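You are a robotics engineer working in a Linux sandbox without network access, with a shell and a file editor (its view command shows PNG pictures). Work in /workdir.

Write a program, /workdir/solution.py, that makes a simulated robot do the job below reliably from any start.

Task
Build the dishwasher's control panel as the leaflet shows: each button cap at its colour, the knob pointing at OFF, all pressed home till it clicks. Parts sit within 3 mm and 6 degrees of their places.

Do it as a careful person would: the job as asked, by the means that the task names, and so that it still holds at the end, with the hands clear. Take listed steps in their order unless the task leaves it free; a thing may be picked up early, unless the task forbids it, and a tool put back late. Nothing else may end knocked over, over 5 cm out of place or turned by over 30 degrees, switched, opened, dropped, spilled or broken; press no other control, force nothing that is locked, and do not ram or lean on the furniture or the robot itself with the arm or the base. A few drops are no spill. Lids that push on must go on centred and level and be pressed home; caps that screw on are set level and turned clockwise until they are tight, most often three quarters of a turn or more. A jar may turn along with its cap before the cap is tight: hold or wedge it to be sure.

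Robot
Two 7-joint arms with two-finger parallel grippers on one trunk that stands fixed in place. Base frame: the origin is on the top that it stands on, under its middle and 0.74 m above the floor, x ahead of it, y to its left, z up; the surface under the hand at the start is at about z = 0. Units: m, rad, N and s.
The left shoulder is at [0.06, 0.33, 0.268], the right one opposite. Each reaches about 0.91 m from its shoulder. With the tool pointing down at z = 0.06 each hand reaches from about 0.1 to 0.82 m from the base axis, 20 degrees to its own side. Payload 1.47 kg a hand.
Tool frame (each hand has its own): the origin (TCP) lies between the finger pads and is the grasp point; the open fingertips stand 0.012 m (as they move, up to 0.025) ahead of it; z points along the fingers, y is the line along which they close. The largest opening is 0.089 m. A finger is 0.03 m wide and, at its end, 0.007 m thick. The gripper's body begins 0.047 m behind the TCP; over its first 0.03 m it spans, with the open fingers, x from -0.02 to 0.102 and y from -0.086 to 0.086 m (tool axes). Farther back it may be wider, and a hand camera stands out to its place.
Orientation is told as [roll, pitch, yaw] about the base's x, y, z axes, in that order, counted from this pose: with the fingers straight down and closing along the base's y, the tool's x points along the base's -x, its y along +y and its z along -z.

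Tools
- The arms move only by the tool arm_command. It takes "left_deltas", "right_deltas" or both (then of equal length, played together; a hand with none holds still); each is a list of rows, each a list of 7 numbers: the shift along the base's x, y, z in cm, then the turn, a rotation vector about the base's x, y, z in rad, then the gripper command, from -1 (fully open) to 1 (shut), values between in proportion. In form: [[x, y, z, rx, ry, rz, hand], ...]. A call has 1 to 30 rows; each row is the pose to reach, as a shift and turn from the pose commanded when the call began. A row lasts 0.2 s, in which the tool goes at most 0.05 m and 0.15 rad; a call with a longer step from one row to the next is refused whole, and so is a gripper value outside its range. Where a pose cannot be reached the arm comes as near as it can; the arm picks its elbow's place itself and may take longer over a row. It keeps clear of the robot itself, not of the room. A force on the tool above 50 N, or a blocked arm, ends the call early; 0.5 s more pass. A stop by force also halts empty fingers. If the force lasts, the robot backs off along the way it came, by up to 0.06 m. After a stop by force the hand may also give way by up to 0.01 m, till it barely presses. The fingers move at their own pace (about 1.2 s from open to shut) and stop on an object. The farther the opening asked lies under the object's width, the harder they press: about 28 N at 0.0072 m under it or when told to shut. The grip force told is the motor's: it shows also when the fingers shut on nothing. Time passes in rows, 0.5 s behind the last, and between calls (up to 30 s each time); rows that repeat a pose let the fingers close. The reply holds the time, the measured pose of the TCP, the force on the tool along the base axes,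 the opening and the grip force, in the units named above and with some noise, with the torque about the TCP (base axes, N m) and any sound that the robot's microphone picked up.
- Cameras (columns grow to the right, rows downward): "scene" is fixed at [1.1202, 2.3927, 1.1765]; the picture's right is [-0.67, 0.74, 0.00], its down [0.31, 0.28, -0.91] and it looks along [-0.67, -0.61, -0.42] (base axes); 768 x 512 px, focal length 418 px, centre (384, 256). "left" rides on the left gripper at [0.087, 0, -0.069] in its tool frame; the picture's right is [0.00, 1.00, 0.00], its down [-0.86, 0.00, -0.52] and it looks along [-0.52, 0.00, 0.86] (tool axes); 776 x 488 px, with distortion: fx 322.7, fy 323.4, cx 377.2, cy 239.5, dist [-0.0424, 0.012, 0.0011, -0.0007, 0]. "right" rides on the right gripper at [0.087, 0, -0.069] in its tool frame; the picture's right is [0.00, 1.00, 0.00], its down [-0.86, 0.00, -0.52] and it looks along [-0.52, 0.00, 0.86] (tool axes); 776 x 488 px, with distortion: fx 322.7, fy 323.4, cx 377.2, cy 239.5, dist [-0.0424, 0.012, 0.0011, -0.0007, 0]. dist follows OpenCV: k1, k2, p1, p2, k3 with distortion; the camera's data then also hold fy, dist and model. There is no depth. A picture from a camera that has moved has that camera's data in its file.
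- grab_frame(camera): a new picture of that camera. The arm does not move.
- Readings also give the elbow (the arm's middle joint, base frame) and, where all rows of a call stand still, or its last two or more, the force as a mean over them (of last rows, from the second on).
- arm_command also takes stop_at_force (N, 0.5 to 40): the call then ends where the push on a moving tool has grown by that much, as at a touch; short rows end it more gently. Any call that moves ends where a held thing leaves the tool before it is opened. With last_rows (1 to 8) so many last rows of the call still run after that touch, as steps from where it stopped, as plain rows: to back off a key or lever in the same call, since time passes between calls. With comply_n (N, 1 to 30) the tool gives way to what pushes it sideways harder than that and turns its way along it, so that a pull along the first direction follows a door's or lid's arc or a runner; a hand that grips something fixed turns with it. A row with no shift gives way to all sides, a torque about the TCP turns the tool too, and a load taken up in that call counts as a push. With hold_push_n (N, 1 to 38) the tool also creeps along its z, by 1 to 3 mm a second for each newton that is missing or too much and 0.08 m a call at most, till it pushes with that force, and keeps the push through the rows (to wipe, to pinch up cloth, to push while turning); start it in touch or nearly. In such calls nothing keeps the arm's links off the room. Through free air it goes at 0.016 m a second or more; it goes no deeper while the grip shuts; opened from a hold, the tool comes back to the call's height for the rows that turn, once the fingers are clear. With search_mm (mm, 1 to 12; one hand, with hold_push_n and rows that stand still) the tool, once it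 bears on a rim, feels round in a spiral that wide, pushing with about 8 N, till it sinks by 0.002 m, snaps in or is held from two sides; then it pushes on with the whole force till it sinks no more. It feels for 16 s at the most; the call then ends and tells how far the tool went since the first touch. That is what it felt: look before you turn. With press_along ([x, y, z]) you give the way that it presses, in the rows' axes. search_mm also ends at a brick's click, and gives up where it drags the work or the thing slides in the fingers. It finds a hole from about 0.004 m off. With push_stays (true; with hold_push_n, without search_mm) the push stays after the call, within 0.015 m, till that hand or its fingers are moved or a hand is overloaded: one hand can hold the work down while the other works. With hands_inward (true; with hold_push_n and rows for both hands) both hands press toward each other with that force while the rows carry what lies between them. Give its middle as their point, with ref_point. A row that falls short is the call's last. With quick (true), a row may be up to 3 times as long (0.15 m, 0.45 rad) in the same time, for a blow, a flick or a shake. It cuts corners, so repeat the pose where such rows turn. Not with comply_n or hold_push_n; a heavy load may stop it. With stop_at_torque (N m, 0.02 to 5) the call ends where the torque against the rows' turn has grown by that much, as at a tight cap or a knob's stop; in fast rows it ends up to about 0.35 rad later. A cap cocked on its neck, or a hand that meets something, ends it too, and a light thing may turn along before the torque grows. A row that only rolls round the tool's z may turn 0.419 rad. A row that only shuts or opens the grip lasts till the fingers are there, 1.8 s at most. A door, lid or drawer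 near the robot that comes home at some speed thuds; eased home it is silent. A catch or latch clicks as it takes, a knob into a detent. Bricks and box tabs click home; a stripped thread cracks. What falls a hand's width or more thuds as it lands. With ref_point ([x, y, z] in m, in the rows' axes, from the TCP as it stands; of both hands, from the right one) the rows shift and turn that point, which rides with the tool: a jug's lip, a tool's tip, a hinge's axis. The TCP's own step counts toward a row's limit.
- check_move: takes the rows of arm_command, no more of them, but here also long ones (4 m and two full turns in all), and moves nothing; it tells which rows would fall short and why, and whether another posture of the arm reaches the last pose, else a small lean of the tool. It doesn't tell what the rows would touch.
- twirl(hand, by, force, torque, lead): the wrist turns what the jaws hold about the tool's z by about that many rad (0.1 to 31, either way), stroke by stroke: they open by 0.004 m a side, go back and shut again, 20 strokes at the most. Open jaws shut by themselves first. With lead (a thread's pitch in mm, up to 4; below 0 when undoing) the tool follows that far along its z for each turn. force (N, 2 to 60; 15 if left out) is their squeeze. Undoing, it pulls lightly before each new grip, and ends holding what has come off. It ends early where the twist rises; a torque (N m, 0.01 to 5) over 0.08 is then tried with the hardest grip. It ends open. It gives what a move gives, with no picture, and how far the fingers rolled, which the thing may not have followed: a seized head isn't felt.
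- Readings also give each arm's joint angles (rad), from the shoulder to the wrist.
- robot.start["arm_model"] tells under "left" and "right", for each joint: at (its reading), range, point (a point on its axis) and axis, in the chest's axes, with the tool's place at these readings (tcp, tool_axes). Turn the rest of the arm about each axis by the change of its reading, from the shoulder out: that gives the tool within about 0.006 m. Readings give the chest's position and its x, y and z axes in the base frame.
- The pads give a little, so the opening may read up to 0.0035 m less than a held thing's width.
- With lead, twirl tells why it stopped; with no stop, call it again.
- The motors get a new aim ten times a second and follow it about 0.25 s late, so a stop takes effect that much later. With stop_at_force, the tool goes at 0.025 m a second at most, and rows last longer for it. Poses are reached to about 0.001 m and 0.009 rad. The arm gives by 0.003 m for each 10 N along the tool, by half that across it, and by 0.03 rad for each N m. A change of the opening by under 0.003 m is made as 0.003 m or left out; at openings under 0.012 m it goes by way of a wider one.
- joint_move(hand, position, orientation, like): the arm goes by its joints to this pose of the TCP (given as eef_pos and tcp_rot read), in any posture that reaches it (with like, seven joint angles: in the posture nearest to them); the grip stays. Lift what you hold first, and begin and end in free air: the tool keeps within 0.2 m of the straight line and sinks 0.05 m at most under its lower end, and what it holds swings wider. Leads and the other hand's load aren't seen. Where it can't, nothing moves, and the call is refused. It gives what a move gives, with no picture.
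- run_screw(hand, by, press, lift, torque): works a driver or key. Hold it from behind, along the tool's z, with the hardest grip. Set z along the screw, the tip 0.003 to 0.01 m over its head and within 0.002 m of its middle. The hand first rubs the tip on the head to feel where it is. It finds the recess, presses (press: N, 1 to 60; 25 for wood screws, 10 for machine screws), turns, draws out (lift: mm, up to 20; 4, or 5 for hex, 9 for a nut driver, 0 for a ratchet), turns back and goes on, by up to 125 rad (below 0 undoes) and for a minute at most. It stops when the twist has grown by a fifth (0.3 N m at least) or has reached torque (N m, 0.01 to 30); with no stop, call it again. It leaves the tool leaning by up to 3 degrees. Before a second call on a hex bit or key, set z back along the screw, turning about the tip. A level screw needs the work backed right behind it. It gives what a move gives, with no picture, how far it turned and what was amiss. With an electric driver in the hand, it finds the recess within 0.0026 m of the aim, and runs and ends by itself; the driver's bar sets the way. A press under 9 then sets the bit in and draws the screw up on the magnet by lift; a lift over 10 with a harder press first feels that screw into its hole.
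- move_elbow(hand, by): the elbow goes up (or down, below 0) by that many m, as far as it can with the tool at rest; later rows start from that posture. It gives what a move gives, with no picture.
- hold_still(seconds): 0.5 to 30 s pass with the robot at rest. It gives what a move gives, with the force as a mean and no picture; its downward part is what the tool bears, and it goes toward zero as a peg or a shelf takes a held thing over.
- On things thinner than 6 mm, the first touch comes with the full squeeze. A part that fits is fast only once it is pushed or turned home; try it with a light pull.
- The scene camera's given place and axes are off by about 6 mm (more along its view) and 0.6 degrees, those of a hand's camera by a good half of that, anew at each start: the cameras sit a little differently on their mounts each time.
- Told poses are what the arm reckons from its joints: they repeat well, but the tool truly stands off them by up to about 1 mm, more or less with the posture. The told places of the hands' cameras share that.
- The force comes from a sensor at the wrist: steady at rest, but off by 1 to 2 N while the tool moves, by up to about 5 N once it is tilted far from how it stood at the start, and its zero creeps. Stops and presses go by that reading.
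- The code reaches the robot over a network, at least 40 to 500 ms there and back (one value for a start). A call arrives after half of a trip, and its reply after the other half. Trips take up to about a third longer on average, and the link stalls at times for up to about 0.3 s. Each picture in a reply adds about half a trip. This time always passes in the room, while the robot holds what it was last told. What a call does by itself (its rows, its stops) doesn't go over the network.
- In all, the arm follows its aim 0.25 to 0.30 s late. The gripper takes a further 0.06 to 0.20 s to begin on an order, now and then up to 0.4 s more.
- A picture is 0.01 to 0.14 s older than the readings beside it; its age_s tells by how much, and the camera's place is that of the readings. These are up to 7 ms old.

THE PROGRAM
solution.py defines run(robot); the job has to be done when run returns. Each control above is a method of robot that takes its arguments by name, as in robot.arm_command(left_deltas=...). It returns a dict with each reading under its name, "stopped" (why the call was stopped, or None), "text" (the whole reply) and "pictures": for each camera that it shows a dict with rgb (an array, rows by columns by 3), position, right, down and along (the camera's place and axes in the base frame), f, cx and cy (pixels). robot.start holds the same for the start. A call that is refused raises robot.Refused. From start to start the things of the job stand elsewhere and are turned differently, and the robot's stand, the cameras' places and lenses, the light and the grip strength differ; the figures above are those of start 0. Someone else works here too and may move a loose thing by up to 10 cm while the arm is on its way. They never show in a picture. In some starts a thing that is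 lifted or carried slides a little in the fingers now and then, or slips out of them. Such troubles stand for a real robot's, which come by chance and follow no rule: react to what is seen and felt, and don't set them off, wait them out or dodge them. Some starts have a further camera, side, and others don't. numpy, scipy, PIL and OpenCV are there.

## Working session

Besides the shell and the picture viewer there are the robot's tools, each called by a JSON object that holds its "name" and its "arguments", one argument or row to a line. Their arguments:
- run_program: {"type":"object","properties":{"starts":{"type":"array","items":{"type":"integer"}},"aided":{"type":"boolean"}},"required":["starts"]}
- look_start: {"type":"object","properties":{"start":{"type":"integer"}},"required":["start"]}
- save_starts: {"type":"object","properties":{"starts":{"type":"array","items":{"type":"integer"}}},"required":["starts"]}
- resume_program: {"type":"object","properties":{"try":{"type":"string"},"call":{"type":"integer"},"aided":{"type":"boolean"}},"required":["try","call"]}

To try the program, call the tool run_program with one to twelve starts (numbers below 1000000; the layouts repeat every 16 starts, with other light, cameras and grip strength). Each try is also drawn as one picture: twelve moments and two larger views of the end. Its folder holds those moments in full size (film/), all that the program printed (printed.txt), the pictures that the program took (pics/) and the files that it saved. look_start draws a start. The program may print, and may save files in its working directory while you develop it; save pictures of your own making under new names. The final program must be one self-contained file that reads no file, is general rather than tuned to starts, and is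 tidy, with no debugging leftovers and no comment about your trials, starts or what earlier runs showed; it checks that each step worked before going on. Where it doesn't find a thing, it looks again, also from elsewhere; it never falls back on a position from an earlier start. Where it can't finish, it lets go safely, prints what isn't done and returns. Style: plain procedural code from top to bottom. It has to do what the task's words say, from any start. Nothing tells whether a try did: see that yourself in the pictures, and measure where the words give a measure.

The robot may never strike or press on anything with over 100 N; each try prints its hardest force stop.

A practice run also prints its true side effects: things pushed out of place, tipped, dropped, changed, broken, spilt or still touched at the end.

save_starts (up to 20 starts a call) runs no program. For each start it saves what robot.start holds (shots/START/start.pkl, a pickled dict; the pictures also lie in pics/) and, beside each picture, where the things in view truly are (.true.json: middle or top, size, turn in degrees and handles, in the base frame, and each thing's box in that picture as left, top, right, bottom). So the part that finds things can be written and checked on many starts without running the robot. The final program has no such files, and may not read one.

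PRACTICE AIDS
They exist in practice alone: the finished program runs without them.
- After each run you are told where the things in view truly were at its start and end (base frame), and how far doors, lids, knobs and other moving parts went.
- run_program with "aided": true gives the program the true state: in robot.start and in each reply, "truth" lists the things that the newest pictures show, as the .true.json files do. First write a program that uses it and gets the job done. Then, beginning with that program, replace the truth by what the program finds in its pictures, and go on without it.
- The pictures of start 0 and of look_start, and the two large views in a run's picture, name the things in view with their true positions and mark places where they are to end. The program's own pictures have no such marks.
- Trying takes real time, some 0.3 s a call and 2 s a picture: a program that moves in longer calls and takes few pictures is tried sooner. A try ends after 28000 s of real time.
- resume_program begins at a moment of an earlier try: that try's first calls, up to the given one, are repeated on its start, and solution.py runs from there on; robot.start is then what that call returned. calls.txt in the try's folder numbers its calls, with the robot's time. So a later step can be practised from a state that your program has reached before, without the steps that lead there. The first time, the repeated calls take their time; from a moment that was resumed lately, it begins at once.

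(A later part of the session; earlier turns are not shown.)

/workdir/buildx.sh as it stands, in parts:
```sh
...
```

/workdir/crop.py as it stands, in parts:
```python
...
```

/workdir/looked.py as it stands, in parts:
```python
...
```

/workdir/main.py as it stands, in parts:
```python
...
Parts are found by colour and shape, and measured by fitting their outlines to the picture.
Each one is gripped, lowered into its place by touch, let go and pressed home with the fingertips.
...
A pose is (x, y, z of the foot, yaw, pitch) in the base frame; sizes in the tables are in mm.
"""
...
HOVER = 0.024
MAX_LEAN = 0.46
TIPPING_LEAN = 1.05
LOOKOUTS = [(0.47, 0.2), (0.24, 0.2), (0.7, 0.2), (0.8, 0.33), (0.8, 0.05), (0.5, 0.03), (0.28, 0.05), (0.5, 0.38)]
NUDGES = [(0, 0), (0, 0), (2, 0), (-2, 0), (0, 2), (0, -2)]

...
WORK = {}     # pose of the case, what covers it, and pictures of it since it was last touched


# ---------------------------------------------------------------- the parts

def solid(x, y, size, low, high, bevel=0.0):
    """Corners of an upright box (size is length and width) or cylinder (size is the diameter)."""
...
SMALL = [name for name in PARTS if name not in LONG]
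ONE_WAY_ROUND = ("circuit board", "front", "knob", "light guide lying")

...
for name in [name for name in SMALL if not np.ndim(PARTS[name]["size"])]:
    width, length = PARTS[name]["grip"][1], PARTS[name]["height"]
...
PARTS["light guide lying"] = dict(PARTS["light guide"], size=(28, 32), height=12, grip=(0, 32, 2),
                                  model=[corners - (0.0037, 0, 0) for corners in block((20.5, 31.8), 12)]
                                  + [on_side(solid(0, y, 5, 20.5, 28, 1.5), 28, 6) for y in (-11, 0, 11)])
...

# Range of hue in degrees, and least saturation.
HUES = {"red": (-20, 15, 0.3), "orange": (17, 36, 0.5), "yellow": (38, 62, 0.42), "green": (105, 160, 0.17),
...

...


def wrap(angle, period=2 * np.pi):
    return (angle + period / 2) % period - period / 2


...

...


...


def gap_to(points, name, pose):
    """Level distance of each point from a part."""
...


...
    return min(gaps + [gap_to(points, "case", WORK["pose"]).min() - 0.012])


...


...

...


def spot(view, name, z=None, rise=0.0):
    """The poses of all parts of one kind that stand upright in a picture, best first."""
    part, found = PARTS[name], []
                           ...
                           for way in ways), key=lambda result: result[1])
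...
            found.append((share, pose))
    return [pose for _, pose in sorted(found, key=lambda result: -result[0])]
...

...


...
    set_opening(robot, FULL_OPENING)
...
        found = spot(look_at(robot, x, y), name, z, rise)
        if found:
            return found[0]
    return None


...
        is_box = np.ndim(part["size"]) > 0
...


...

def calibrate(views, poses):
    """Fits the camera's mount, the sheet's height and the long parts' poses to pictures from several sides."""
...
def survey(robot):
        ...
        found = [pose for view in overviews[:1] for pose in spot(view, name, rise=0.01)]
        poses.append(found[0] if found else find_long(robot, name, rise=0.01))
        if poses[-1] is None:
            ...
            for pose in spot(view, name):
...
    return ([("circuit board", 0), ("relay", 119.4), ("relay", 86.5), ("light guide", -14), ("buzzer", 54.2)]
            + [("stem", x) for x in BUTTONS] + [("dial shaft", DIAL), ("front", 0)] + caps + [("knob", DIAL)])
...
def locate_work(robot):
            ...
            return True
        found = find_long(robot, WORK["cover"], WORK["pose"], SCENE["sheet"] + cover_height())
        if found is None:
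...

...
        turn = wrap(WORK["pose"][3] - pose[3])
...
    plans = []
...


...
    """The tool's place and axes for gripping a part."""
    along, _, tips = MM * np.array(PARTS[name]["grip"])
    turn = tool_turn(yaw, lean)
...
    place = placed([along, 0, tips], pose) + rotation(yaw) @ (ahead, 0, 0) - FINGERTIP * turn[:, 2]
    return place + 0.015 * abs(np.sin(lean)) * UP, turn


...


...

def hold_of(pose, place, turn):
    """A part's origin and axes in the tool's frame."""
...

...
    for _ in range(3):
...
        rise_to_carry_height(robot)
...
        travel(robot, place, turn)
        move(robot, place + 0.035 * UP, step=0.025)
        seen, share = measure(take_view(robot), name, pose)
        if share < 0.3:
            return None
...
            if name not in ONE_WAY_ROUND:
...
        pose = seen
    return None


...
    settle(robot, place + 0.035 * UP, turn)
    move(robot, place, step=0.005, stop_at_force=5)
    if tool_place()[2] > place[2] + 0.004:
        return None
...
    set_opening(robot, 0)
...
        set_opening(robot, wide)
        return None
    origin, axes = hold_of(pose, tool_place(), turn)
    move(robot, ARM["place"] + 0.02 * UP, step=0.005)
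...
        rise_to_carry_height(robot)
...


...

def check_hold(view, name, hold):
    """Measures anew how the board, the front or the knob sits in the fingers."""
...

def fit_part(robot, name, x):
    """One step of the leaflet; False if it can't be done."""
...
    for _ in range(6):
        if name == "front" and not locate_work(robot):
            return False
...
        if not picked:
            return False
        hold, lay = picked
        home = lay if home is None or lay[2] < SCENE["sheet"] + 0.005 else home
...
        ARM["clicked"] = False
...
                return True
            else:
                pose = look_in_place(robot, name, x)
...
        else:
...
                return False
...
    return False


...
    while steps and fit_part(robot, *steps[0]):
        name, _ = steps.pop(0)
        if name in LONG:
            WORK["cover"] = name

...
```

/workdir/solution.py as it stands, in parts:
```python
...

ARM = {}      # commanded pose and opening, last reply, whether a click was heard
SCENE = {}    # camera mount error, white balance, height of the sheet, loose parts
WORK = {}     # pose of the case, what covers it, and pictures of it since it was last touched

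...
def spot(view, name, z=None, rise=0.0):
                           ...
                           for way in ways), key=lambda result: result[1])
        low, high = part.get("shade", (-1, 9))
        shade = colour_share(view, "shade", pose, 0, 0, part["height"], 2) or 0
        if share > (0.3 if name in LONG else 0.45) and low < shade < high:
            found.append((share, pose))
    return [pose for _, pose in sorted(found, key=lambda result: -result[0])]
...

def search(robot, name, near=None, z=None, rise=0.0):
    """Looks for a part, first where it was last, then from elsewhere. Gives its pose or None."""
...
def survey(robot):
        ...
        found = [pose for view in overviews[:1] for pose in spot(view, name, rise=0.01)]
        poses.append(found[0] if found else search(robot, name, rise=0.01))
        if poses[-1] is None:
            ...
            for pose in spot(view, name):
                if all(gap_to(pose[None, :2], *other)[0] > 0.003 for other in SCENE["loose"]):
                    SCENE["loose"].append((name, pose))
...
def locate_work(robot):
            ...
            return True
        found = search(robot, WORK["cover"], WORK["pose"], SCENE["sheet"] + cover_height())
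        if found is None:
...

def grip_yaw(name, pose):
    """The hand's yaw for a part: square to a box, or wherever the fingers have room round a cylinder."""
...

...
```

View /workdir/pics/m.png

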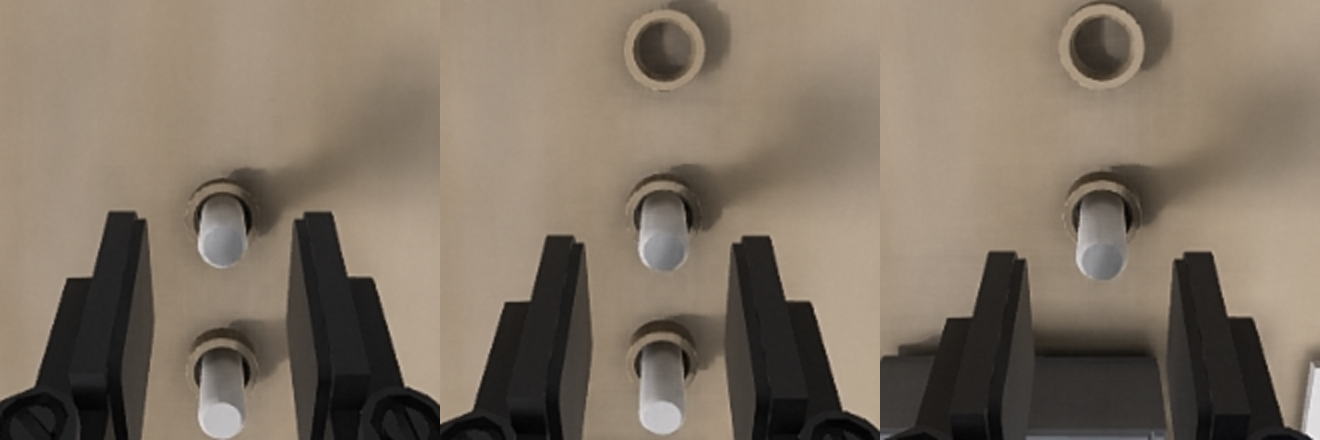

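```bash
cd /workdir && cp main.py main_v3.py && cat > edit1.py <<'EOF'
s = open('main_v3.py').read()
def rep(a, b):
    global s
    assert s.count(a) == 1, (s.count(a), a)
    s = s.replace(a, b)
def between(a, b, new):
    global s
    i = s.index(a); j = s.index(b, i) if b else len(s)
    s = s[:i] + new + s[j:]

rep('''Each one is gripped, lowered into its place by touch, let go and pressed home with the fingertips.
''', '''Each one is gripped, lowered into its place by touch, let go and pressed home with the fingertips.
A part that has moved is looked for again, and one that has fallen over is tipped back onto its foot.
''')
rep('''MAX_LEAN = 0.46
''', '''MAX_LEAN = 0.46
TIPPING_LEAN = 1.05
''')
rep('''ARM = {}      # commanded pose and opening, last reply, whether a click was heard
SCENE = {}    # camera mount error, white balance, height of the sheet, loose parts
''', '''ARM = {}      # commanded pose and opening, width of what is gripped, last reply, whether a click was heard
SCENE = {}    # camera mount error, white balance, height of the sheet, loose parts, kinds of part that have fallen
''')
between('ONE_WAY_ROUND = ', '# Range of hue', '''ONE_WAY_ROUND = ("circuit board", "front", "knob", "light guide lying")

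# The other stances in which a part can come to rest, and the ring in which each stem stands.
for name in [name for name in SMALL if not np.ndim(PARTS[name]["size"])]:
    width, length = PARTS[name]["grip"][1], PARTS[name]["height"]
    PARTS[name]["bare"] = [solid(0, 0, width - 0.4, 1, length, 1)]
    PARTS[name + " lying"] = dict(PARTS[name], size=(length, width), height=width, grip=(0, width, max(2, width / 2 - 8)))
    PARTS[name + " lying"]["model"] = [on_side(solid(0, 0, width - 0.4, 0, length, 1), length, width / 2)]
PARTS["relay lying"] = dict(PARTS["relay"], model=block((17.8, 19.8), 16, 0.7), size=(18, 20), height=16, grip=(0, 20, 4))
PARTS["relay on end"] = dict(PARTS["relay"], model=block((17.8, 15.8), 20, 0.7), size=(18, 16), height=20, grip=(0, 16, 6))
PARTS["light guide lying"] = dict(PARTS["light guide"], size=(28, 32), height=12, grip=(0, 32, 2),
                                  model=[corners - (0.0037, 0, 0) for corners in block((20.5, 31.8), 12)]
                                  + [on_side(solid(0, y, 5, 20.5, 28, 1.5), 28, 6) for y in (-11, 0, 11)])
STANCES = {name: [stance for stance in PARTS if stance.startswith(name)] for name in SMALL}
PARTS.update({name + " upside down": PARTS[name] for name in SMALL}, ring=dict(size=21, height=13))

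''')
between('def clearance(', '\n\n# ------', '''def clearance(points, level=0.0):
    """Least distance of the points from the case and the loose parts that stand higher than this level."""
    gaps = [gap_to(points, name, pose).min() for name, pose in SCENE["loose"] if MM * PARTS[name]["height"] > level]
    return min(gaps + [gap_to(points, "case", WORK["pose"]).min() - 0.012])


def is_taken(pose):
    """Whether the case or a loose part is known to be at this place."""
    things = SCENE["loose"] + [("case", WORK["pose"])]
    return any(gap_to(pose[None, :2], name, at)[0] < 0.003 for name, at in things if name != "ring")
''')
rep('''def gap_to(''', '''def bearing_of(point):
    return np.arctan2(point[1] - SHOULDER[1], point[0] - SHOULDER[0])


def facing(point):
    """The yaw at which leaning helps the arm to reach a point."""
    bearing = bearing_of(point)
    return np.clip(bearing - np.clip(bearing, -0.25, 0.25), -0.6, 0.6) if abs(lean_for(point)) > 0.05 else 0.0


def gap_to(''')
rep('''def wrap(angle''', '''def yaw_of(turn):
    return np.arctan2(turn[1, 0], turn[0, 0])


def wrap(angle''')
rep('''def spot(view, name, z=None, rise=0.0):
    """The poses of all parts of one kind that stand upright in a picture, best first."""''',
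'''def has_shade(view, name, pose):
    """Tells the white stems and the grey shaft apart."""
    low, high = PARTS[name].get("shade", (-1, 9))
    return low < (colour_share(view, "shade", pose, 0, 0, PARTS[name]["height"], 2) or 0) < high


def spot(view, name, z=None, rise=0.0):
    """The poses of all parts of one kind that stand upright in a picture, best first."""''')
rep('''        low, high = part.get("shade", (-1, 9))
        shade = colour_share(view, "shade", pose, 0, 0, part["height"], 2) or 0
        if share > (0.3 if name in LONG else 0.45) and low < shade < high:
''', '''        if share > (0.3 if name in LONG else 0.45) and has_shade(view, name, pose):
''')
between('def search(', 'def calibrate(', '''def lookouts(near):
    """Where to look: first where the part was last, then elsewhere."""
    return ([] if near is None else [near[:2]]) + LOOKOUTS


def find_long(robot, name, near=None, z=None, rise=0.0):
    """Looks for the case, the circuit board or the front. Gives its pose or None."""
    set_opening(robot, FULL_OPENING)
    for x, y in lookouts(near):
        found = spot(look_at(robot, x, y), name, z, rise)
        if found:
            return found[0]
    return None


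def best_stance(views, name, rough):
    """How well a small part fits at about this place, in the stance that fits best; that stance; and its pose."""
    results = [(0.0, name, rough)]
    for stance in STANCES[name]:
        part = PARTS[stance]
        is_box = np.ndim(part["size"]) > 0
        model = part["model"] if is_box else part["bare"]
        starts = [pose for view in views for pose in candidates(view, stance, SCENE["sheet"])
                  if np.linalg.norm(pose[:2] - rough[:2]) < 0.015]
        for k in range(0 if not starts else 12 if stance in ONE_WAY_ROUND and is_box else 6 if is_box else 1):
            pose = fit(views, model, (*starts[0][:3], k * np.pi / 6, 0), (0.005, 0.005, 0, 0.2 * is_box, 0))[0]
            shares = [fit([view], model, pose, (0.002, 0.002, 0, 0.03 * is_box, 0), 4)[1] for view in views]
            results.append((np.mean(shares), stance, pose))
    return max(results, key=lambda result: result[0])


def stands_on_its_top(views, name, pose):
    """The buzzer and the knob have a pale mark on top, and a cap is hollow below."""
    part, angles = PARTS[name], np.arange(48) * np.pi / 24
    radii = part["size"] * np.r_[np.linspace(0, 0.33, 8), 0.41]
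    face = pose[:3] + MM * np.array([[(r * np.cos(a), r * np.sin(a), part["height"]) for a in angles] for r in radii])
    tones = [lookup(view["tone"][..., 0].copy(), project(view, face)) for view in views]
    contrast = np.array([tone[:-1] - np.median(tone[-1]) for tone in tones]).reshape(len(views), -1)
    if part["colour"] == "black":
        return contrast.max(1).mean() < 0.18
    return name.endswith("cap") and contrast.min(1).mean() < -0.27


def examine(robot, name, rough):
    """Looks closely, from two sides, at what lies here. Gives its stance and pose, or None if it isn't this part."""
    views = []
    for roll in (-0.6, 0.6):
        turn = tool_turn(facing(rough), lean_for(rough)) @ rotation(roll)
        move(robot, rough[:3] - 0.078 * turn[:, 2] / abs(turn[2, 2]), turn)
        views.append(take_view(robot))
    share, stance, pose = best_stance(views, name, rough)
    if share < 0.4:
        return None
    if not np.ndim(PARTS[stance]["size"]) and stands_on_its_top(views, name, pose):
        stance += " upside down"
    if stance == "knob":
        pose[3] = pointer_yaw(views[0], pose)
    for i, (kind, at) in enumerate(SCENE["loose"]):
        if kind in SMALL and np.linalg.norm(at[:2] - pose[:2]) < 0.05:
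            seen, share = measure(views[0], kind, at)
            SCENE["loose"][i] = (kind, seen if share > 0.45 else at)
    return stance, pose


def find_small(robot, name, near):
    """Looks for a small part in any stance. Gives its stance and pose, or None."""
    set_opening(robot, FULL_OPENING)
    examined = []
    for x, y in lookouts(near):
        view = look_at(robot, x, y)
        roughs = [pose for stance in STANCES[name] for pose in candidates(view, stance, SCENE["sheet"])
                  if not is_taken(pose) and np.linalg.norm(pose[:2] - SHOULDER) < 0.9 and has_shade(view, stance, pose)]
        for rough in sorted(roughs, key=lambda pose: np.linalg.norm(pose[:2] - (x, y))):
            if all(np.linalg.norm(rough[:2] - other[:2]) > 0.012 for other in examined):
                share, _, pose = best_stance([view], name, rough)
                if share > 0.4:
                    examined.append(rough)
                    found = examine(robot, name, pose)
                    if found:
                        return found
    return None


''')
rep('found[0] if found else search(robot, name, rise=0.01)', 'found[0] if found else find_long(robot, name, rise=0.01)')
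rep('found = search(robot, WORK["cover"]', 'found = find_long(robot, WORK["cover"]')
between('''                if all(gap_to(pose[None, :2], *other)[0] > 0.003''', '    return ([("circuit board", 0)', '''                if not is_taken(pose):
                    SCENE["loose"] += [(name, pose)] + [("ring", pose)] * (name == "stem")
''')
between('def grip_yaw(', 'def hold_of(', '''def plan_grip(name, pose, rank):
    """The best way to grip a part, or a lesser one: the hand's yaw and lean, its shift along the pads, the width."""
    part, is_box = PARTS[name], np.ndim(PARTS[name]["size"]) > 0
    length, width = MM * np.array((part["size"][0] if is_box else part["grip"][1], part["grip"][1]))
    point = placed([MM * part["grip"][0], 0, 0], pose)
    best = wrap(pose[3], np.pi)
    if name in LONG or name == "knob":
        turn = wrap(WORK["pose"][3] - pose[3])
        best = min((best - np.pi, best, best + np.pi), key=lambda yaw: max(abs(yaw), abs(wrap(yaw + turn))))
    elif not is_box and pose[2] < SCENE["sheet"] + 0.005:
        best = facing(pose)
    if name in LONG or pose[2] > SCENE["sheet"] + 0.005:
        return best, lean_for(point), 0.0, width
    changes = (0, -np.copysign(np.pi / 2, best)) if is_box else np.arange(-4, 5) * (0.1 if name == "knob" else 0.4)
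    plans = []
    for change in changes:
        yaw, across = best + change, length if change else width
        lean = np.clip(lean_for(point) / max(np.cos(yaw - bearing_of(point)), 0.05), -0.55, 0.95)
        short = abs(lean_for(point) - lean * np.cos(yaw - bearing_of(point)))
        for shift in (0, -0.01, 0.01):
            swept = [(shift + x, y) for x in np.linspace(-0.015, 0.015, 5)
                     for y in np.linspace(-1, 1, 9) * (across / 2 + 0.017)]
            room = clearance(swept @ rotation(yaw)[:2, :2].T + pose[:2], MM * part["grip"][2])
            cost = abs(change) + abs(lean) + 20 * short + 70 * abs(shift) + 1000 * max(0.002 - room, 0)
            plans.append((cost, yaw, lean, shift, across))
    return sorted(plans)[rank % len(plans)][1:]


def grip_pose(name, pose, yaw, lean, shift=0.0):
    """The tool's place and axes for gripping a part."""
    along, _, tips = MM * np.array(PARTS[name]["grip"])
    turn = tool_turn(yaw, lean)
    ahead = shift + 0.015 * np.sign(lean) * max(abs(lean) - 0.3, 0)
    place = placed([along, 0, tips], pose) + rotation(yaw) @ (ahead, 0, 0) - FINGERTIP * turn[:, 2]
    return place + 0.015 * abs(np.sin(lean)) * UP, turn


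def holding():
    return abs(ARM["reply"]["left_opening"] - ARM["width"]) < 0.0025


def empty_handed():
    return ARM["opening"] > 0 or ARM["reply"]["left_opening"] < 0.004


''')
between('def close_in(', 'def check_hold(', '''def close_in(robot, name, pose, rank):
    """Hovers over a part and measures it from there. Gives its pose and the plan of the grip, or None if it is gone."""
    for _ in range(3):
        yaw, lean, shift, width = plan_grip(name, pose, rank)
        place, turn = grip_pose(name, pose, yaw, lean, shift)
        rise_to_carry_height(robot)
        ARM["opening"] = width + (0.016 if pose[2] < SCENE["sheet"] + 0.005 and not rank else 0.01)
        travel(robot, place, turn)
        move(robot, place + 0.035 * UP, step=0.025)
        seen, share = measure(take_view(robot), name, pose)
        if share < 0.3:
            return None
        if np.linalg.norm(seen[:2] - pose[:2]) < 0.005 and abs(wrap(seen[3] - pose[3])) < 0.15:
            is_box = np.ndim(PARTS[name]["size"]) > 0
            yaw += is_box * wrap(seen[3] - yaw, np.pi / 2)
            if name not in ONE_WAY_ROUND:
                seen[3] = yaw + is_box * wrap(seen[3] - yaw, np.pi)
            return seen, (yaw, lean, shift, width)
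        pose = seen
    return None


def grip(robot, name, pose, plan):
    """Grips a part from the hover and lifts it. Gives how it is held, or None if the fingers didn't get it."""
    place, turn = grip_pose(name, pose, *plan[:3])
    settle(robot, place + 0.035 * UP, turn)
    move(robot, place, step=0.005, stop_at_force=5)
    if tool_place()[2] > place[2] + 0.004:
        return None
    wide, ARM["width"] = ARM["opening"], plan[3]
    set_opening(robot, 0)
    if not holding():
        set_opening(robot, wide)
        return None
    origin, axes = hold_of(pose, tool_place(), turn)
    move(robot, ARM["place"] + 0.02 * UP, step=0.005)
    if holding():
        rise_to_carry_height(robot)
    return origin * (1, 0, 1), axes


def claim(name):
    """Takes the nearest loose part of this kind off the list, and gives its pose."""
    index = [i for i, (kind, _) in enumerate(SCENE["loose"]) if kind == name]
    if not index:
        return None
    return SCENE["loose"].pop(min(index, key=lambda i: np.linalg.norm(SCENE["loose"][i][1][:2] - SHOULDER)))[1]


def find(robot, name, near):
    """Looks for a part. Gives its stance and pose, or None."""
    rise_to_carry_height(robot)
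    if name in SMALL:
        return find_small(robot, name, near)
    pose = find_long(robot, name, near)
    return None if pose is None else (name, pose)


def pick_up(robot, name, stance, pose):
    """Picks up a part so that it can be put in; one of unknown stance is first looked for near this pose.

    A part that isn't upright, or can only be gripped awkwardly, goes by way of the bench.
    Gives how it is held and where it lay, or None.
    """
    misses = 0
    for _ in range(16):
        if stance is None:
            found = find(robot, name, pose)
            if found is None:
                return None
            stance, pose = found
        aim = close_in(robot, stance, pose, misses)
        hold = aim and grip(robot, stance, *aim)
        if not hold:
            stance, misses = None, misses + bool(aim)
            continue
        (pose, (yaw, lean, shift, _)), misses = aim, 0
        askew = name != "knob" and abs(np.sin(pose[3] - yaw)) > 0.5
        if holding() and (name in LONG or (stance == name and abs(lean) < MAX_LEAN and not shift and not askew)):
            return hold, pose
        pose, kept = put_aside(robot, name, stance, hold, pose)
        if not kept:
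            stance = None
        elif stance != name and abs(wrap(pose[3])) < 0.2:
            tip_over(robot, stance, pose)
            stance = None
    return None


# ---------------------------------------------------------------- putting down

def let_go(robot):
    set_opening(robot, min(ARM["width"] + 0.008, FULL_OPENING))
    move(robot, ARM["place"] + 0.04 * UP, step=0.01)


def bench_spot():
    """A free spot where the circuit board lay, far enough out for the hand to lean."""
    def merit(spot):
        return min(clearance(spot[None, :2]), 0.09) - 0.3 * abs(np.linalg.norm(spot[:2] - SHOULDER) - 0.54)

    return max((placed(MM * np.array([x, y, 0]), SCENE["bench"]) for x in range(-140, 141, 10) for y in (-15, 0, 15)),
               key=merit)


def put_aside(robot, name, stance, hold, home):
    """Stands what is in the fingers on the sheet: a long part where it lay, a small one on the bench, squared up.

    Gives where the part is, and False if it slipped, so that it can only be near there.
    """
    pose = held_pose(hold, ARM["place"], ARM["turn"])
    kept = holding()
    if not empty_handed():
        yaw = yaw_of(ARM["turn"])
        squared = np.clip(wrap(yaw - pose[3]), -1.65, 1.65) if stance != "knob" else 0.0
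        place, turn = tool_for(hold, home if name in LONG else np.array([*bench_spot(), pose[3] + squared - yaw, 0]))
        if travel(robot, place, turn) and move(robot, place + 0.015 * UP, step=0.015, stop_at_force=5):
            touch_down(robot, 0.025, 3)
        pose, kept = held_pose(hold, tool_place(), ARM["turn"]), kept and holding()
        let_go(robot)
    if not kept:
        SCENE["fallen"].add(name)
    return np.array([*pose[:2], SCENE["sheet"], pose[3], 0]), kept


def tip_over(robot, stance, pose):
    """Turns a part on the bench about the line along which the fingers close, till it drops onto its near face."""
    length, width = MM * np.broadcast_to(PARTS[stance]["size"], 2)
    height = MM * PARTS[stance]["height"]
    angle = min(np.arctan2(length, height) + 0.32, 1.54)
    turns = [tool_turn(pose[3], lean) for lean in (TIPPING_LEAN - angle, TIPPING_LEAN)]
    middles = height / 2, (length * np.sin(angle) + height * np.cos(angle)) / 2
    # Where between the pads the part has to sit for the fingertips to clear the sheet both before and after.
    x, z = np.linalg.solve([-turn[2, [0, 2]] for turn in turns],
                           [tip_drop(turn) + 0.002 - middle for turn, middle in zip(turns, middles)])
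    start, end = [pose[:3] + middle * UP - turn @ (x, 0, z) for turn, middle in zip(turns, middles)]
    ARM.update(opening=width + 0.012, width=width)
    travel(robot, start, turns[0])
    settle(robot, start + 0.035 * UP, step=0.025)
    move(robot, start, step=0.005, stop_at_force=5)
    set_opening(robot, 0)
    if holding() and move(robot, start + 0.025 * UP, step=0.008) and move(robot, end + 0.02 * UP, turns[1]):
        touch_down(robot, 0.025, 2)
    let_go(robot)


# ---------------------------------------------------------------- putting in

''')
s = s.replace('holding(name)', 'holding()')
between('def fit_part(', None, '''def fit_part(robot, name, x):
    """One step of the leaflet; False if it can't be done."""
    pose, home = claim(name), None
    stance = None if pose is None else name
    for _ in range(6):
        if name == "front" and not locate_work(robot):
            return False
        picked = pick_up(robot, name, stance, pose)
        if not picked:
            return False
        hold, lay = picked
        home = lay if home is None or lay[2] < SCENE["sheet"] + 0.005 else home
        # Not every stance can be told by eye: a fallen part that won't go home is turned over.
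        doubtful = name in SCENE["fallen"] and name in SMALL and PARTS[name]["clicks"]
        stance = name + " upside down" if doubtful else name
        ARM["clicked"] = False
        if lower_into_place(robot, name, x, hold):
            let_go(robot)
            pose = look_in_place(robot, name, x) if name == "knob" else None
            if name == "knob" and not points_at_off(pose):
                stance = name
            elif press_home(robot, name, x):
                return True
            else:
                pose = look_in_place(robot, name, x)
            kept = pose is not None
        else:
            pose, kept = put_aside(robot, name, name, hold, home)
            if kept and not locate_work(robot):
                return False
        stance = stance if kept else None
    return False


def build(robot, steps):
    """Works through the steps, taking each one off the list once it is done."""
    while steps and fit_part(robot, *steps[0]):
        name, _ = steps.pop(0)
        if name in LONG:
            WORK["cover"] = name


def withdraw(robot):
    """Sets down anything still in the fingers and lifts the open hand clear."""
    if not empty_handed():
        touch_down(robot, ARM["place"][2] - tip_drop(ARM["turn"]) - SCENE["sheet"], 3)
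        let_go(robot)
    rise_to_carry_height(robot)
    ARM["opening"] = FULL_OPENING
    move(robot, ARM["place"] + 0.1 * UP)


def run(robot):
    SCENE.update(mount=np.zeros(6), sheet=0.005, fallen=set())
    note(robot.start)
    steps = None
    try:
        get_ready(robot)
        steps = survey(robot)
        build(robot, steps)
    except robot.Refused as refusal:
        print("A move was refused:", refusal)
    if steps is None:
        print("Not done: nothing has been assembled.")
        return
    withdraw(robot)
    print("Not done: %s." % ", ".join(name for name, _ in steps) if steps else "The control panel is built.")
''')
open('main.py', 'w').write(s)
EOF
python3 edit1.py && python3 -c "import main" && wc -l main.py && python3 -m pyflakes main.py; awk 'length>122' main.py
sed -i 's/^echo .TRACED = .*/echo '"'"'TRACED = "take_view measure spot track_work check_hold calibrate find_long find_small examine best_stance stands_on_its_top survey locate_work close_in grip pick_up put_aside lower_into_place press_home look_in_place fit_part tip_over".split()'"'"' >> solution.py/' build.sh buildx.sh && cat build.sh
```

```text
1100 main.py
PARTS["relay on end"] = dict(PARTS["relay"], model=block((17.8, 15.8), 20, 0.7), size=(18, 16), height=20, grip=(0, 16, 6))
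#!/bin/bash
# dev build: main.py + hook
cd /workdir
cat main.py > solution.py
echo 'TRACED = "take_view measure spot track_work check_hold calibrate find_long find_small examine best_stance stands_on_its_top survey locate_work close_in grip pick_up put_aside lower_into_place press_home look_in_place fit_part tip_over".split()' >> solution.py
cat hook.py >> solution.py
python3 -c "import ast;ast.parse(open('solution.py').read())"
python3.13: No module named pyflakes
```

```bash
cd /workdir && cat > t22.py <<'EOF'
from looked import *
import time
for run in('014_start35','013_start36','014_start36'):
    for _,name,k,n,t in looked(run):
        vs=[VS(run,'v%d'%(n+j)) for j in(0,1)]
        t0=time.time()
        sh,st,p=m.best_stance(vs,name,np.r_[t['centre'][:2],m.SCENE['sheet'],0,0])
        s=''
        if not np.ndim(m.PARTS[st]['size']): s=m.stands_on_its_top(vs,name,p)
        print(run[-2:],name,t['tilt'],'->',st,'%.2f'%sh,s,np.round((p[:2]-t['centre'][:2])*1e3,1),round(np.degrees(p[3])),'%.1fs'%(time.time()-t0), m.has_shade(vs[0],st,p))
EOF
python3 t22.py
cat > t23.py <<'EOF'
from crop import *
import main_v2 as o, time
v=VS('012_start35','v8'); o.SCENE.update(m.SCENE); o.WORK.update(m.WORK)
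L=list(m.SCENE['loose']); L+= [('ring',p) for n,p in L if n=='stem']
for i,(n,p) in enumerate(L):
    if n=='ring': continue
    m.SCENE['loose']=L[:i]+L[i+1:]; o.SCENE['loose']=[l for l in m.SCENE['loose'] if l[0]!='ring']
    print(n,p,np.array(m.plan_grip(n,p,0)),np.array(m.plan_grip(n,p,1)),'old %.2f %.2f'%(o.grip_yaw(n,p),o.lean_for(p)))
m.SCENE['loose']=L; print(m.bench_spot())
m.SCENE['loose']=[]
for vn in ('v1','v2','v3'):
  v=VS('012_start35',vn); m.SCENE.update(VS('012_start35','v8') and {}); m.SCENE['loose']=[l for l in L if l[0]=='front']
  for name in m.SMALL:
    t0=time.time()
    R=[p for st in m.STANCES[name] for p in m.candidates(v,st,m.SCENE['sheet']) if not m.is_taken(p) and np.linalg.norm(p[:2]-m.SHOULDER)<.9 and m.has_shade(v,st,p)]
    out=[]
    for r in R:
        sh,st,p=m.best_stance([v],name,r); out.append('%s(%d,%d)%.2f'%(st[len(name):][:3],p[0]*1e3,p[1]*1e3,sh))
    print(vn,name,' '.join(dict.fromkeys(out)),'%.1fs'%(time.time()-t0))
EOF
python3 t23.py
```

```text
35 buzzer 90 -> buzzer lying 0.86  [-0.1  0.2] 1 1.8s True
35 buzzer 180 -> buzzer 0.83 True [0. 0.] 0 1.7s True
35 buzzer 90 -> buzzer lying 0.81  [0.6 0.1] 1 1.2s True
35 buzzer 0 -> buzzer 0.79 False [-0.  -0.5] 0 1.2s True
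35 stem 90 -> stem lying 0.67  [0.1 0. ] 179 2.0s False
35 stem 180 -> stem 0.56 False [0.2 0.2] 0 1.3s False
35 stem 90 -> stem lying 0.67  [-0.6  0.8] 177 1.3s True
35 stem 0 -> stem 0.64 False [ 0.4 -0.5] 0 1.3s False
35 dial shaft 90 -> dial shaft lying 0.61  [ 0.1 -1. ] 5 1.3s True
35 dial shaft 180 -> dial shaft 0.68 False [ 0.6 -0.2] 0 1.3s False
35 dial shaft 90 -> dial shaft lying 0.55  [ 0.2 -0.7] 177 1.3s True
35 dial shaft 0 -> dial shaft 0.68 False [ 0.1 -0.6] 0 1.3s False
35 red cap 90 -> red cap lying 0.83  [1.4 0. ] 1 1.1s True
35 red cap 180 -> red cap 0.79 True [ 0.2 -0.2] 0 1.2s True
35 red cap 90 -> red cap lying 0.72  [ 0.4 -0.4] 2 1.2s True
35 red cap 0 -> red cap 0.74 False [ 0.1 -0.1] 0 1.2s True
35 knob 90 -> knob lying 0.65  [ 1.1 -0.3] 0 1.3s True
35 knob 180 -> knob 0.80 True [-0.2 -0.7] 0 1.3s True
35 knob 90 -> knob lying 0.39  [ 2.6 -0.1] 6 1.2s True
35 knob 0 -> knob 0.77 False [0.4 0.6] 0 1.3s True
35 relay 90 -> relay lying 0.70  [-0.   0.3] 0 2.8s True
36 relay 90 -> relay lying 0.75  [0.3 0.6] 1 2.8s True
36 relay 180 -> relay 0.73  [0.6 0.9] -2 2.8s True
36 relay 90 -> relay lying 0.68  [-0.2  0.7] 0 2.8s True
36 relay 0 -> relay 0.84  [-0.5  0.7] 0 2.9s True
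36 light guide 90 -> light guide lying 0.53  [-0.  -0.1] 0 2.5s True
36 light guide 90 -> light guide lying 0.51  [-0.4  0.6] 0 3.4s True
36 buzzer 90 -> buzzer lying 0.76  [-0.1  0.3] 179 1.6s True
36 buzzer 90 -> buzzer lying 0.73  [-0.3 -0.2] 178 1.6s True
36 buzzer 180 -> buzzer 0.80 True [-0.2 -0.2] 0 1.4s True
36 buzzer 90 -> buzzer lying 0.77  [-0.2  0. ] -1 1.2s True
36 buzzer 0 -> buzzer 0.83 False [-0.4 -0.3] 0 1.2s True
36 stem 90 -> stem lying 0.62  [ 0. -0.] 0 1.6s False
36 stem 90 -> stem lying 0.54  [0.  0.4] -4 1.6s False
36 dial shaft 90 -> dial shaft lying 0.53  [-0.5 -0. ] -2 1.7s True
36 dial shaft 90 -> dial shaft lying 0.52  [-0.1  0.4] 2 1.6s False
36 red cap 0 -> red cap 0.59 False [-0.3 -0.2] 0 1.6s True
36 knob 90 -> knob 0.23 False [-8.5 -1.2] 0 1.7s True
36 knob 180 -> knob 0.77 True [-0.8  0.2] 0 1.7s True
36 knob 180 -> knob 0.65 True [-1.2  0.3] 0 1.7s True
front [ 0.53  0.05  0.01 -0.    0.  ] [-0.    0.    0.    0.02] [-0.    0.    0.    0.02] old -0.00 0.00
relay [ 0.81  0.31  0.01 -0.    0.  ] [-0.    0.29  0.    0.02] [-0.    0.29 -0.01  0.02] old -0.00 0.29
relay [0.76 0.31 0.01 0.   0.  ] [0.   0.15 0.   0.02] [ 0.    0.15 -0.01  0.02] old 0.00 0.15
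light guide [0.82 0.24 0.01 0.   0.  ] [0.   0.32 0.   0.03] [ 0.    0.32 -0.01  0.03] old 0.00 0.31
buzzer [0.76 0.24 0.01 0.   0.  ] [0.   0.17 0.   0.02] [-0.4   0.17  0.    0.02] old 0.00 0.17
stem [0.84 0.16 0.01 0.   0.  ] [0.   0.43 0.   0.01] [-0.4   0.42  0.    0.01] old 0.00 0.42
stem [0.79 0.16 0.01 0.   0.  ] [0.   0.31 0.   0.01] [-0.4   0.3   0.    0.01] old 0.00 0.30
stem [0.75 0.16 0.01 0.   0.  ] [0.   0.18 0.   0.01] [-0.4   0.18  0.    0.01] old 0.00 0.18
dial shaft [0.3  0.16 0.01 0.   0.  ] [0.   0.   0.   0.02] [-0.4   0.    0.    0.02] old 0.00 0.00
knob [ 0.28  0.24  0.01 -0.    0.  ] [-0.   -0.04  0.    0.04] [-0.1  -0.04  0.    0.04] old -0.00 -0.04
red cap [0.26 0.31 0.01 0.   0.  ] [ 0.   -0.12  0.    0.02] [-0.4  -0.13  0.    0.02] old 0.00 -0.12
yellow cap [0.21 0.31 0.01 0.   0.  ] [ 0.   -0.31  0.    0.02] [-0.4  -0.31  0.    0.02] old 0.00 -0.30
green cap [0.31 0.31 0.01 0.   0.  ] [ 0.   -0.    0.    0.02] [-0.4  -0.    0.    0.02] old 0.00 -0.00
[0.6  0.32 0.01]
v1 relay  1.1s
v1 light guide  0.7s
v1 buzzer  ly(284,227)0.51  ly(273,244)0.41  ly(515,324)0.56 5.8s
v1 stem (306,160)0.41 1.5s
v1 dial shaft (304,160)0.62 2.3s
v1 knob (279,235)0.73 2.4s
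v1 red cap (262,310)0.88 1.7s
v1 yellow cap (210,310)0.80 1.4s
v1 green cap (314,310)0.80  ly(384,321)0.51  ly(532,282)0.54  ly(673,281)0.37 (673,322)0.20 (573,322)0.35 (630,323)0.28 (597,324)0.15  ly(552,322)0.29  ly(609,281)0.51  ly(554,283)0.46  ly(531,322)0.57 11.1s
v2 relay  0.8s
v2 light guide  0.5s
v2 buzzer  ly(289,227)0.49 (271,228)0.47 (281,246)0.32 4.1s
v2 stem  0.4s
v2 dial shaft (304,160)0.55  ly(279,234)0.31 2.3s
v2 knob (280,235)0.76 1.6s
v2 red cap (262,311)0.70 1.4s
v2 yellow cap (211,310)0.68 1.4s
v2 green cap (315,310)0.68  ly(378,321)0.49  ly(381,295)0.46  ly(393,284)0.49  ly(460,322)0.45  ly(458,281)0.30  ly(404,323)0.34  ly(425,278)0.34 9.6s
v3 relay (760,309)0.80 (810,309)0.91 9.3s
v3 light guide (814,240)0.91 3.0s
v3 buzzer (760,240)0.89 (760,303)0.39 2.1s
v3 stem (750,159)0.92 (794,160)0.98 (839,160)0.82 4.1s
v3 dial shaft  0.4s
v3 knob  0.4s
v3 red cap  0.3s
v3 yellow cap  0.3s
v3 green cap  ly(681,282)0.56  ly(550,281)0.51  ly(682,321)0.50  ly(486,281)0.59  ly(645,281)0.34  ly(619,282)0.37  ly(576,283)0.56 (484,323)0.33  ly(651,324)0.42 10.4s
```

```bash
cd /workdir && cat > edit2.py <<'EOF'
s = open('main.py').read()
def rep(a, b):
    global s
    assert s.count(a) == 1, (s.count(a), a)
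    s = s.replace(a, b)
rep('''def has_shade(view, name, pose):
    """Tells the white stems and the grey shaft apart."""
    low, high = PARTS[name].get("shade", (-1, 9))
    return low < (colour_share(view, "shade", pose, 0, 0, PARTS[name]["height"], 2) or 0) < high


''', '')
rep('''        if share > (0.3 if name in LONG else 0.45) and has_shade(view, name, pose):
''', '''        low, high = part.get("shade", (-1, 9))
        shade = colour_share(view, "shade", pose, 0, 0, part["height"], 2) or 0
        if share > (0.3 if name in LONG else 0.45) and low < shade < high:
''')
rep(''' < 0.9 and has_shade(view, stance, pose)]''', ''' < 0.9]''')
rep('''        for k in range(0 if not starts else 12 if stance in ONE_WAY_ROUND and is_box else 6 if is_box else 1):
            pose = fit(views, model, (*starts[0][:3], k * np.pi / 6, 0), (0.005, 0.005, 0, 0.2 * is_box, 0))[0]
''', '''        if not starts:
            continue
        for yaw in np.arange(12 if stance in ONE_WAY_ROUND else 6) * np.pi / 6 if is_box else [0]:
            pose = fit(views, model, (*starts[0][:3], yaw, 0), (0.005, 0.005, 0, 0.2 * is_box, 0))[0]
''')
open('main.py', 'w').write(s)
EOF
python3 edit2.py && ./build.sh && sed -i 's/(close_in|grip|pick_up|search|/(close_in|grip|pick_up|find_long|find_small|examine|/; s/startswith((.< search.,.< set_down.))/startswith(("< find_","< put_aside","> tip_over"))/' summ.py && grep -n "find_" summ.py | cut -c1-150
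```

```text
8:        if re.match(r'< (close_in|grip|pick_up|find_long|find_small|examine|lower_into_place|press_home|fit_part|locate_work|look_in_place|survey|st
10:        if t.startswith(("< find_","< put_aside","> tip_over")) and 'None' not in t: out.append(f'{part}: L{i+1} {t[2:]}')
```

{"name": "run_program", "arguments": {
  "starts": [25,29,47,48],
  "aided": true
}}

```text
start 25: the program ran to its end; ended at 714 s after 503 calls; force stops 0; side effects: none; picture: runs/015_start25/film.png
truly, at the start (base frame, m): panel case middle [0.53, 0.185, 0.027], turned -180.0 degrees; circuit board middle [0.53, 0.305, 0.019], turned -180.0 degrees; light guide middle [0.815, 0.24, 0.023], turned -180.0 degrees; button stem middle [0.75, 0.16, 0.026], turned -180.0 degrees; button stem middle [0.795, 0.16, 0.026], turned -180.0 degrees; button stem middle [0.84, 0.16, 0.026], turned -180.0 degrees; dial shaft middle [0.305, 0.16, 0.027], turned -180.0 degrees; relay middle [0.76, 0.31, 0.018], turned -180.0 degrees; relay middle [0.81, 0.31, 0.018], turned -180.0 degrees; buzzer middle [0.76, 0.24, 0.017], turned -180.0 degrees; panel front middle [0.53, 0.055, 0.022], turned -180.0 degrees; green button cap middle [0.315, 0.31, 0.015], turned -180.0 degrees; programme knob middle [0.28, 0.235, 0.018], turned -180.0 degrees; control panel leaflet middle [0.576, -0.159, 0.133], turned -172.0 degrees; control panel board middle [0.53, 0.18, 0.009], turned -180.0 degrees
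truly, at the end (base frame, m): panel case middle [0.53, 0.189, 0.027], turned 180.0 degrees; circuit board middle [0.53, 0.188, 0.031], turned 180.0 degrees; light guide middle [0.516, 0.188, 0.037], turned 180.0 degrees; panel front middle [0.53, 0.189, 0.053], turned 180.0 degrees; red button cap middle [0.486, 0.189, 0.056], turned 166.0 degrees; yellow button cap middle [0.459, 0.189, 0.056], turned -179.0 degrees; green button cap middle [0.432, 0.189, 0.056], turned -180.0 degrees; programme knob middle [0.398, 0.189, 0.058], turned -178.0 degrees; control panel board middle [0.53, 0.18, 0.009], turned -180.0 degrees; control panel leaflet middle [0.576, -0.159, 0.133], turned -172.0 degrees
The control panel is built.

start 29: the program ran to its end; ended at 170 s after 121 calls; force stops 0; side effects: none; picture: runs/015_start29/film.png
truly, at the start (base frame, m): panel case middle [0.53, 0.185, 0.027], turned 180.0 degrees; circuit board middle [0.53, 0.305, 0.019], turned 180.0 degrees; light guide middle [0.815, 0.24, 0.023], turned 180.0 degrees; button stem middle [0.75, 0.16, 0.026], turned 180.0 degrees; button stem middle [0.795, 0.16, 0.026], turned 180.0 degrees; button stem middle [0.84, 0.16, 0.026], turned 180.0 degrees; dial shaft middle [0.305, 0.16, 0.027], turned 180.0 degrees; relay middle [0.76, 0.31, 0.018], turned 180.0 degrees; relay middle [0.81, 0.31, 0.018], turned 180.0 degrees; panel front middle [0.53, 0.055, 0.022], turned 180.0 degrees; red button cap middle [0.263, 0.31, 0.015], turned 180.0 degrees; yellow button cap middle [0.211, 0.31, 0.015], turned 180.0 degrees; green button cap middle [0.315, 0.31, 0.015], turned 180.0 degrees; programme knob middle [0.28, 0.235, 0.018], turned 180.0 degrees; control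 panel leaflet middle [0.537, -0.15, 0.133], turned 180.0 degrees; control panel board middle [0.53, 0.18, 0.009], turned 180.0 degrees
truly, at the end (base frame, m): panel case middle [0.53, 0.185, 0.027], turned 180.0 degrees; circuit board middle [0.531, 0.182, 0.041], turned 176.0 degrees; light guide middle [0.815, 0.24, 0.023], turned 180.0 degrees; button stem middle [0.75, 0.16, 0.026], turned 180.0 degrees; button stem middle [0.795, 0.16, 0.026], turned 180.0 degrees; button stem middle [0.84, 0.16, 0.026], turned 180.0 degrees; dial shaft middle [0.305, 0.16, 0.027], turned 180.0 degrees; relay middle [0.76, 0.31, 0.018], turned 180.0 degrees; relay middle [0.81, 0.31, 0.018], turned 180.0 degrees; buzzer middle [0.76, 0.24, 0.017], turned 180.0 degrees; panel front middle [0.53, 0.055, 0.022], turned 180.0 degrees; red button cap middle [0.263, 0.31, 0.015], turned 180.0 degrees; yellow button cap middle [0.211, 0.31, 0.015], turned 180.0 degrees; green button cap middle [0.315, 0.31, 0.015], turned 180.0 degrees; programme knob middle [0.28, 0.235, 0.018], turned 180.0 degrees; control panel leaflet middle [0.537, -0.15, 0.133], turned 180.0 degrees
Not done: circuit board, relay, relay, light guide, buzzer, stem, stem, stem, dial shaft, front, red cap, yellow cap, green cap, knob.

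start 47: the program ran to its end; ended at 541 s after 424 calls; force stops 0; side effects: none; picture: runs/015_start47/film.png
truly, at the start (base frame, m): panel case middle [0.53, 0.185, 0.027], turned -180.0 degrees; circuit board middle [0.53, 0.305, 0.019], turned -180.0 degrees; light guide middle [0.815, 0.24, 0.023], turned -180.0 degrees; button stem middle [0.75, 0.16, 0.026], turned -180.0 degrees; button stem middle [0.795, 0.16, 0.026], turned -180.0 degrees; button stem middle [0.84, 0.16, 0.026], turned -180.0 degrees; relay middle [0.76, 0.31, 0.018], turned -180.0 degrees; relay middle [0.81, 0.31, 0.018], turned -180.0 degrees; buzzer middle [0.76, 0.24, 0.017], turned -180.0 degrees; panel front middle [0.53, 0.055, 0.022], turned -180.0 degrees; green button cap middle [0.315, 0.31, 0.015], turned -180.0 degrees; programme knob middle [0.28, 0.235, 0.018], turned -180.0 degrees; control panel leaflet middle [0.601, -0.15, 0.133], turned -172.0 degrees; control panel board middle [0.53, 0.18, 0.009], turned -180.0 degrees
truly, at the end (base frame, m): panel case middle [0.532, 0.185, 0.027], turned -180.0 degrees; circuit board middle [0.533, 0.185, 0.031], turned -180.0 degrees; light guide middle [0.519, 0.185, 0.037], turned -179.0 degrees; panel front middle [0.532, 0.185, 0.053], turned -180.0 degrees; red button cap middle [0.488, 0.185, 0.056], turned 178.0 degrees; yellow button cap middle [0.461, 0.185, 0.056], turned -180.0 degrees; green button cap middle [0.434, 0.185, 0.056], turned -180.0 degrees; programme knob middle [0.4, 0.185, 0.058], turned -177.0 degrees; control panel board middle [0.53, 0.18, 0.009], turned -180.0 degrees; control panel leaflet middle [0.601, -0.15, 0.133], turned -172.0 degrees
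The control panel is built.

start 48: the program ran to its end; ended at 601 s after 411 calls; force stops 0; side effects: none; picture: runs/015_start48/film.png
truly, at the start (base frame, m): panel case middle [0.53, 0.185, 0.027], turned 180.0 degrees; circuit board middle [0.53, 0.305, 0.019], turned 180.0 degrees; light guide middle [0.815, 0.24, 0.023], turned 180.0 degrees; button stem middle [0.75, 0.16, 0.026], turned 180.0 degrees; button stem middle [0.795, 0.16, 0.026], turned 180.0 degrees; button stem middle [0.84, 0.16, 0.026], turned 180.0 degrees; dial shaft middle [0.305, 0.16, 0.027], turned 180.0 degrees; relay middle [0.76, 0.31, 0.018], turned 180.0 degrees; relay middle [0.81, 0.31, 0.018], turned 180.0 degrees; buzzer middle [0.76, 0.24, 0.017], turned 180.0 degrees; panel front middle [0.53, 0.055, 0.022], turned 180.0 degrees; red button cap middle [0.263, 0.31, 0.015], turned 180.0 degrees; yellow button cap middle [0.211, 0.31, 0.015], turned 180.0 degrees; green button cap middle [0.315, 0.31, 0.015], turned 180.0 degrees; programme knob middle [0.28, 0.235, 0.018], turned 180.0 degrees; control panel leaflet middle [0.557, -0.155, 0.133], turned -179.0 degrees
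truly, at the end (base frame, m): panel case middle [0.531, 0.186, 0.027], turned 180.0 degrees; light guide middle [0.519, 0.185, 0.037], turned -180.0 degrees; panel front middle [0.531, 0.186, 0.053], turned -180.0 degrees; red button cap middle [0.487, 0.186, 0.056], turned -180.0 degrees; yellow button cap middle [0.46, 0.186, 0.056], turned 180.0 degrees; green button cap middle [0.433, 0.186, 0.056], turned 180.0 degrees; programme knob middle [0.399, 0.186, 0.058], turned -180.0 degrees; control panel board middle [0.53, 0.18, 0.009], turned -180.0 degrees; control panel leaflet middle [0.557, -0.155, 0.133], turned -179.0 degrees
The control panel is built.
```

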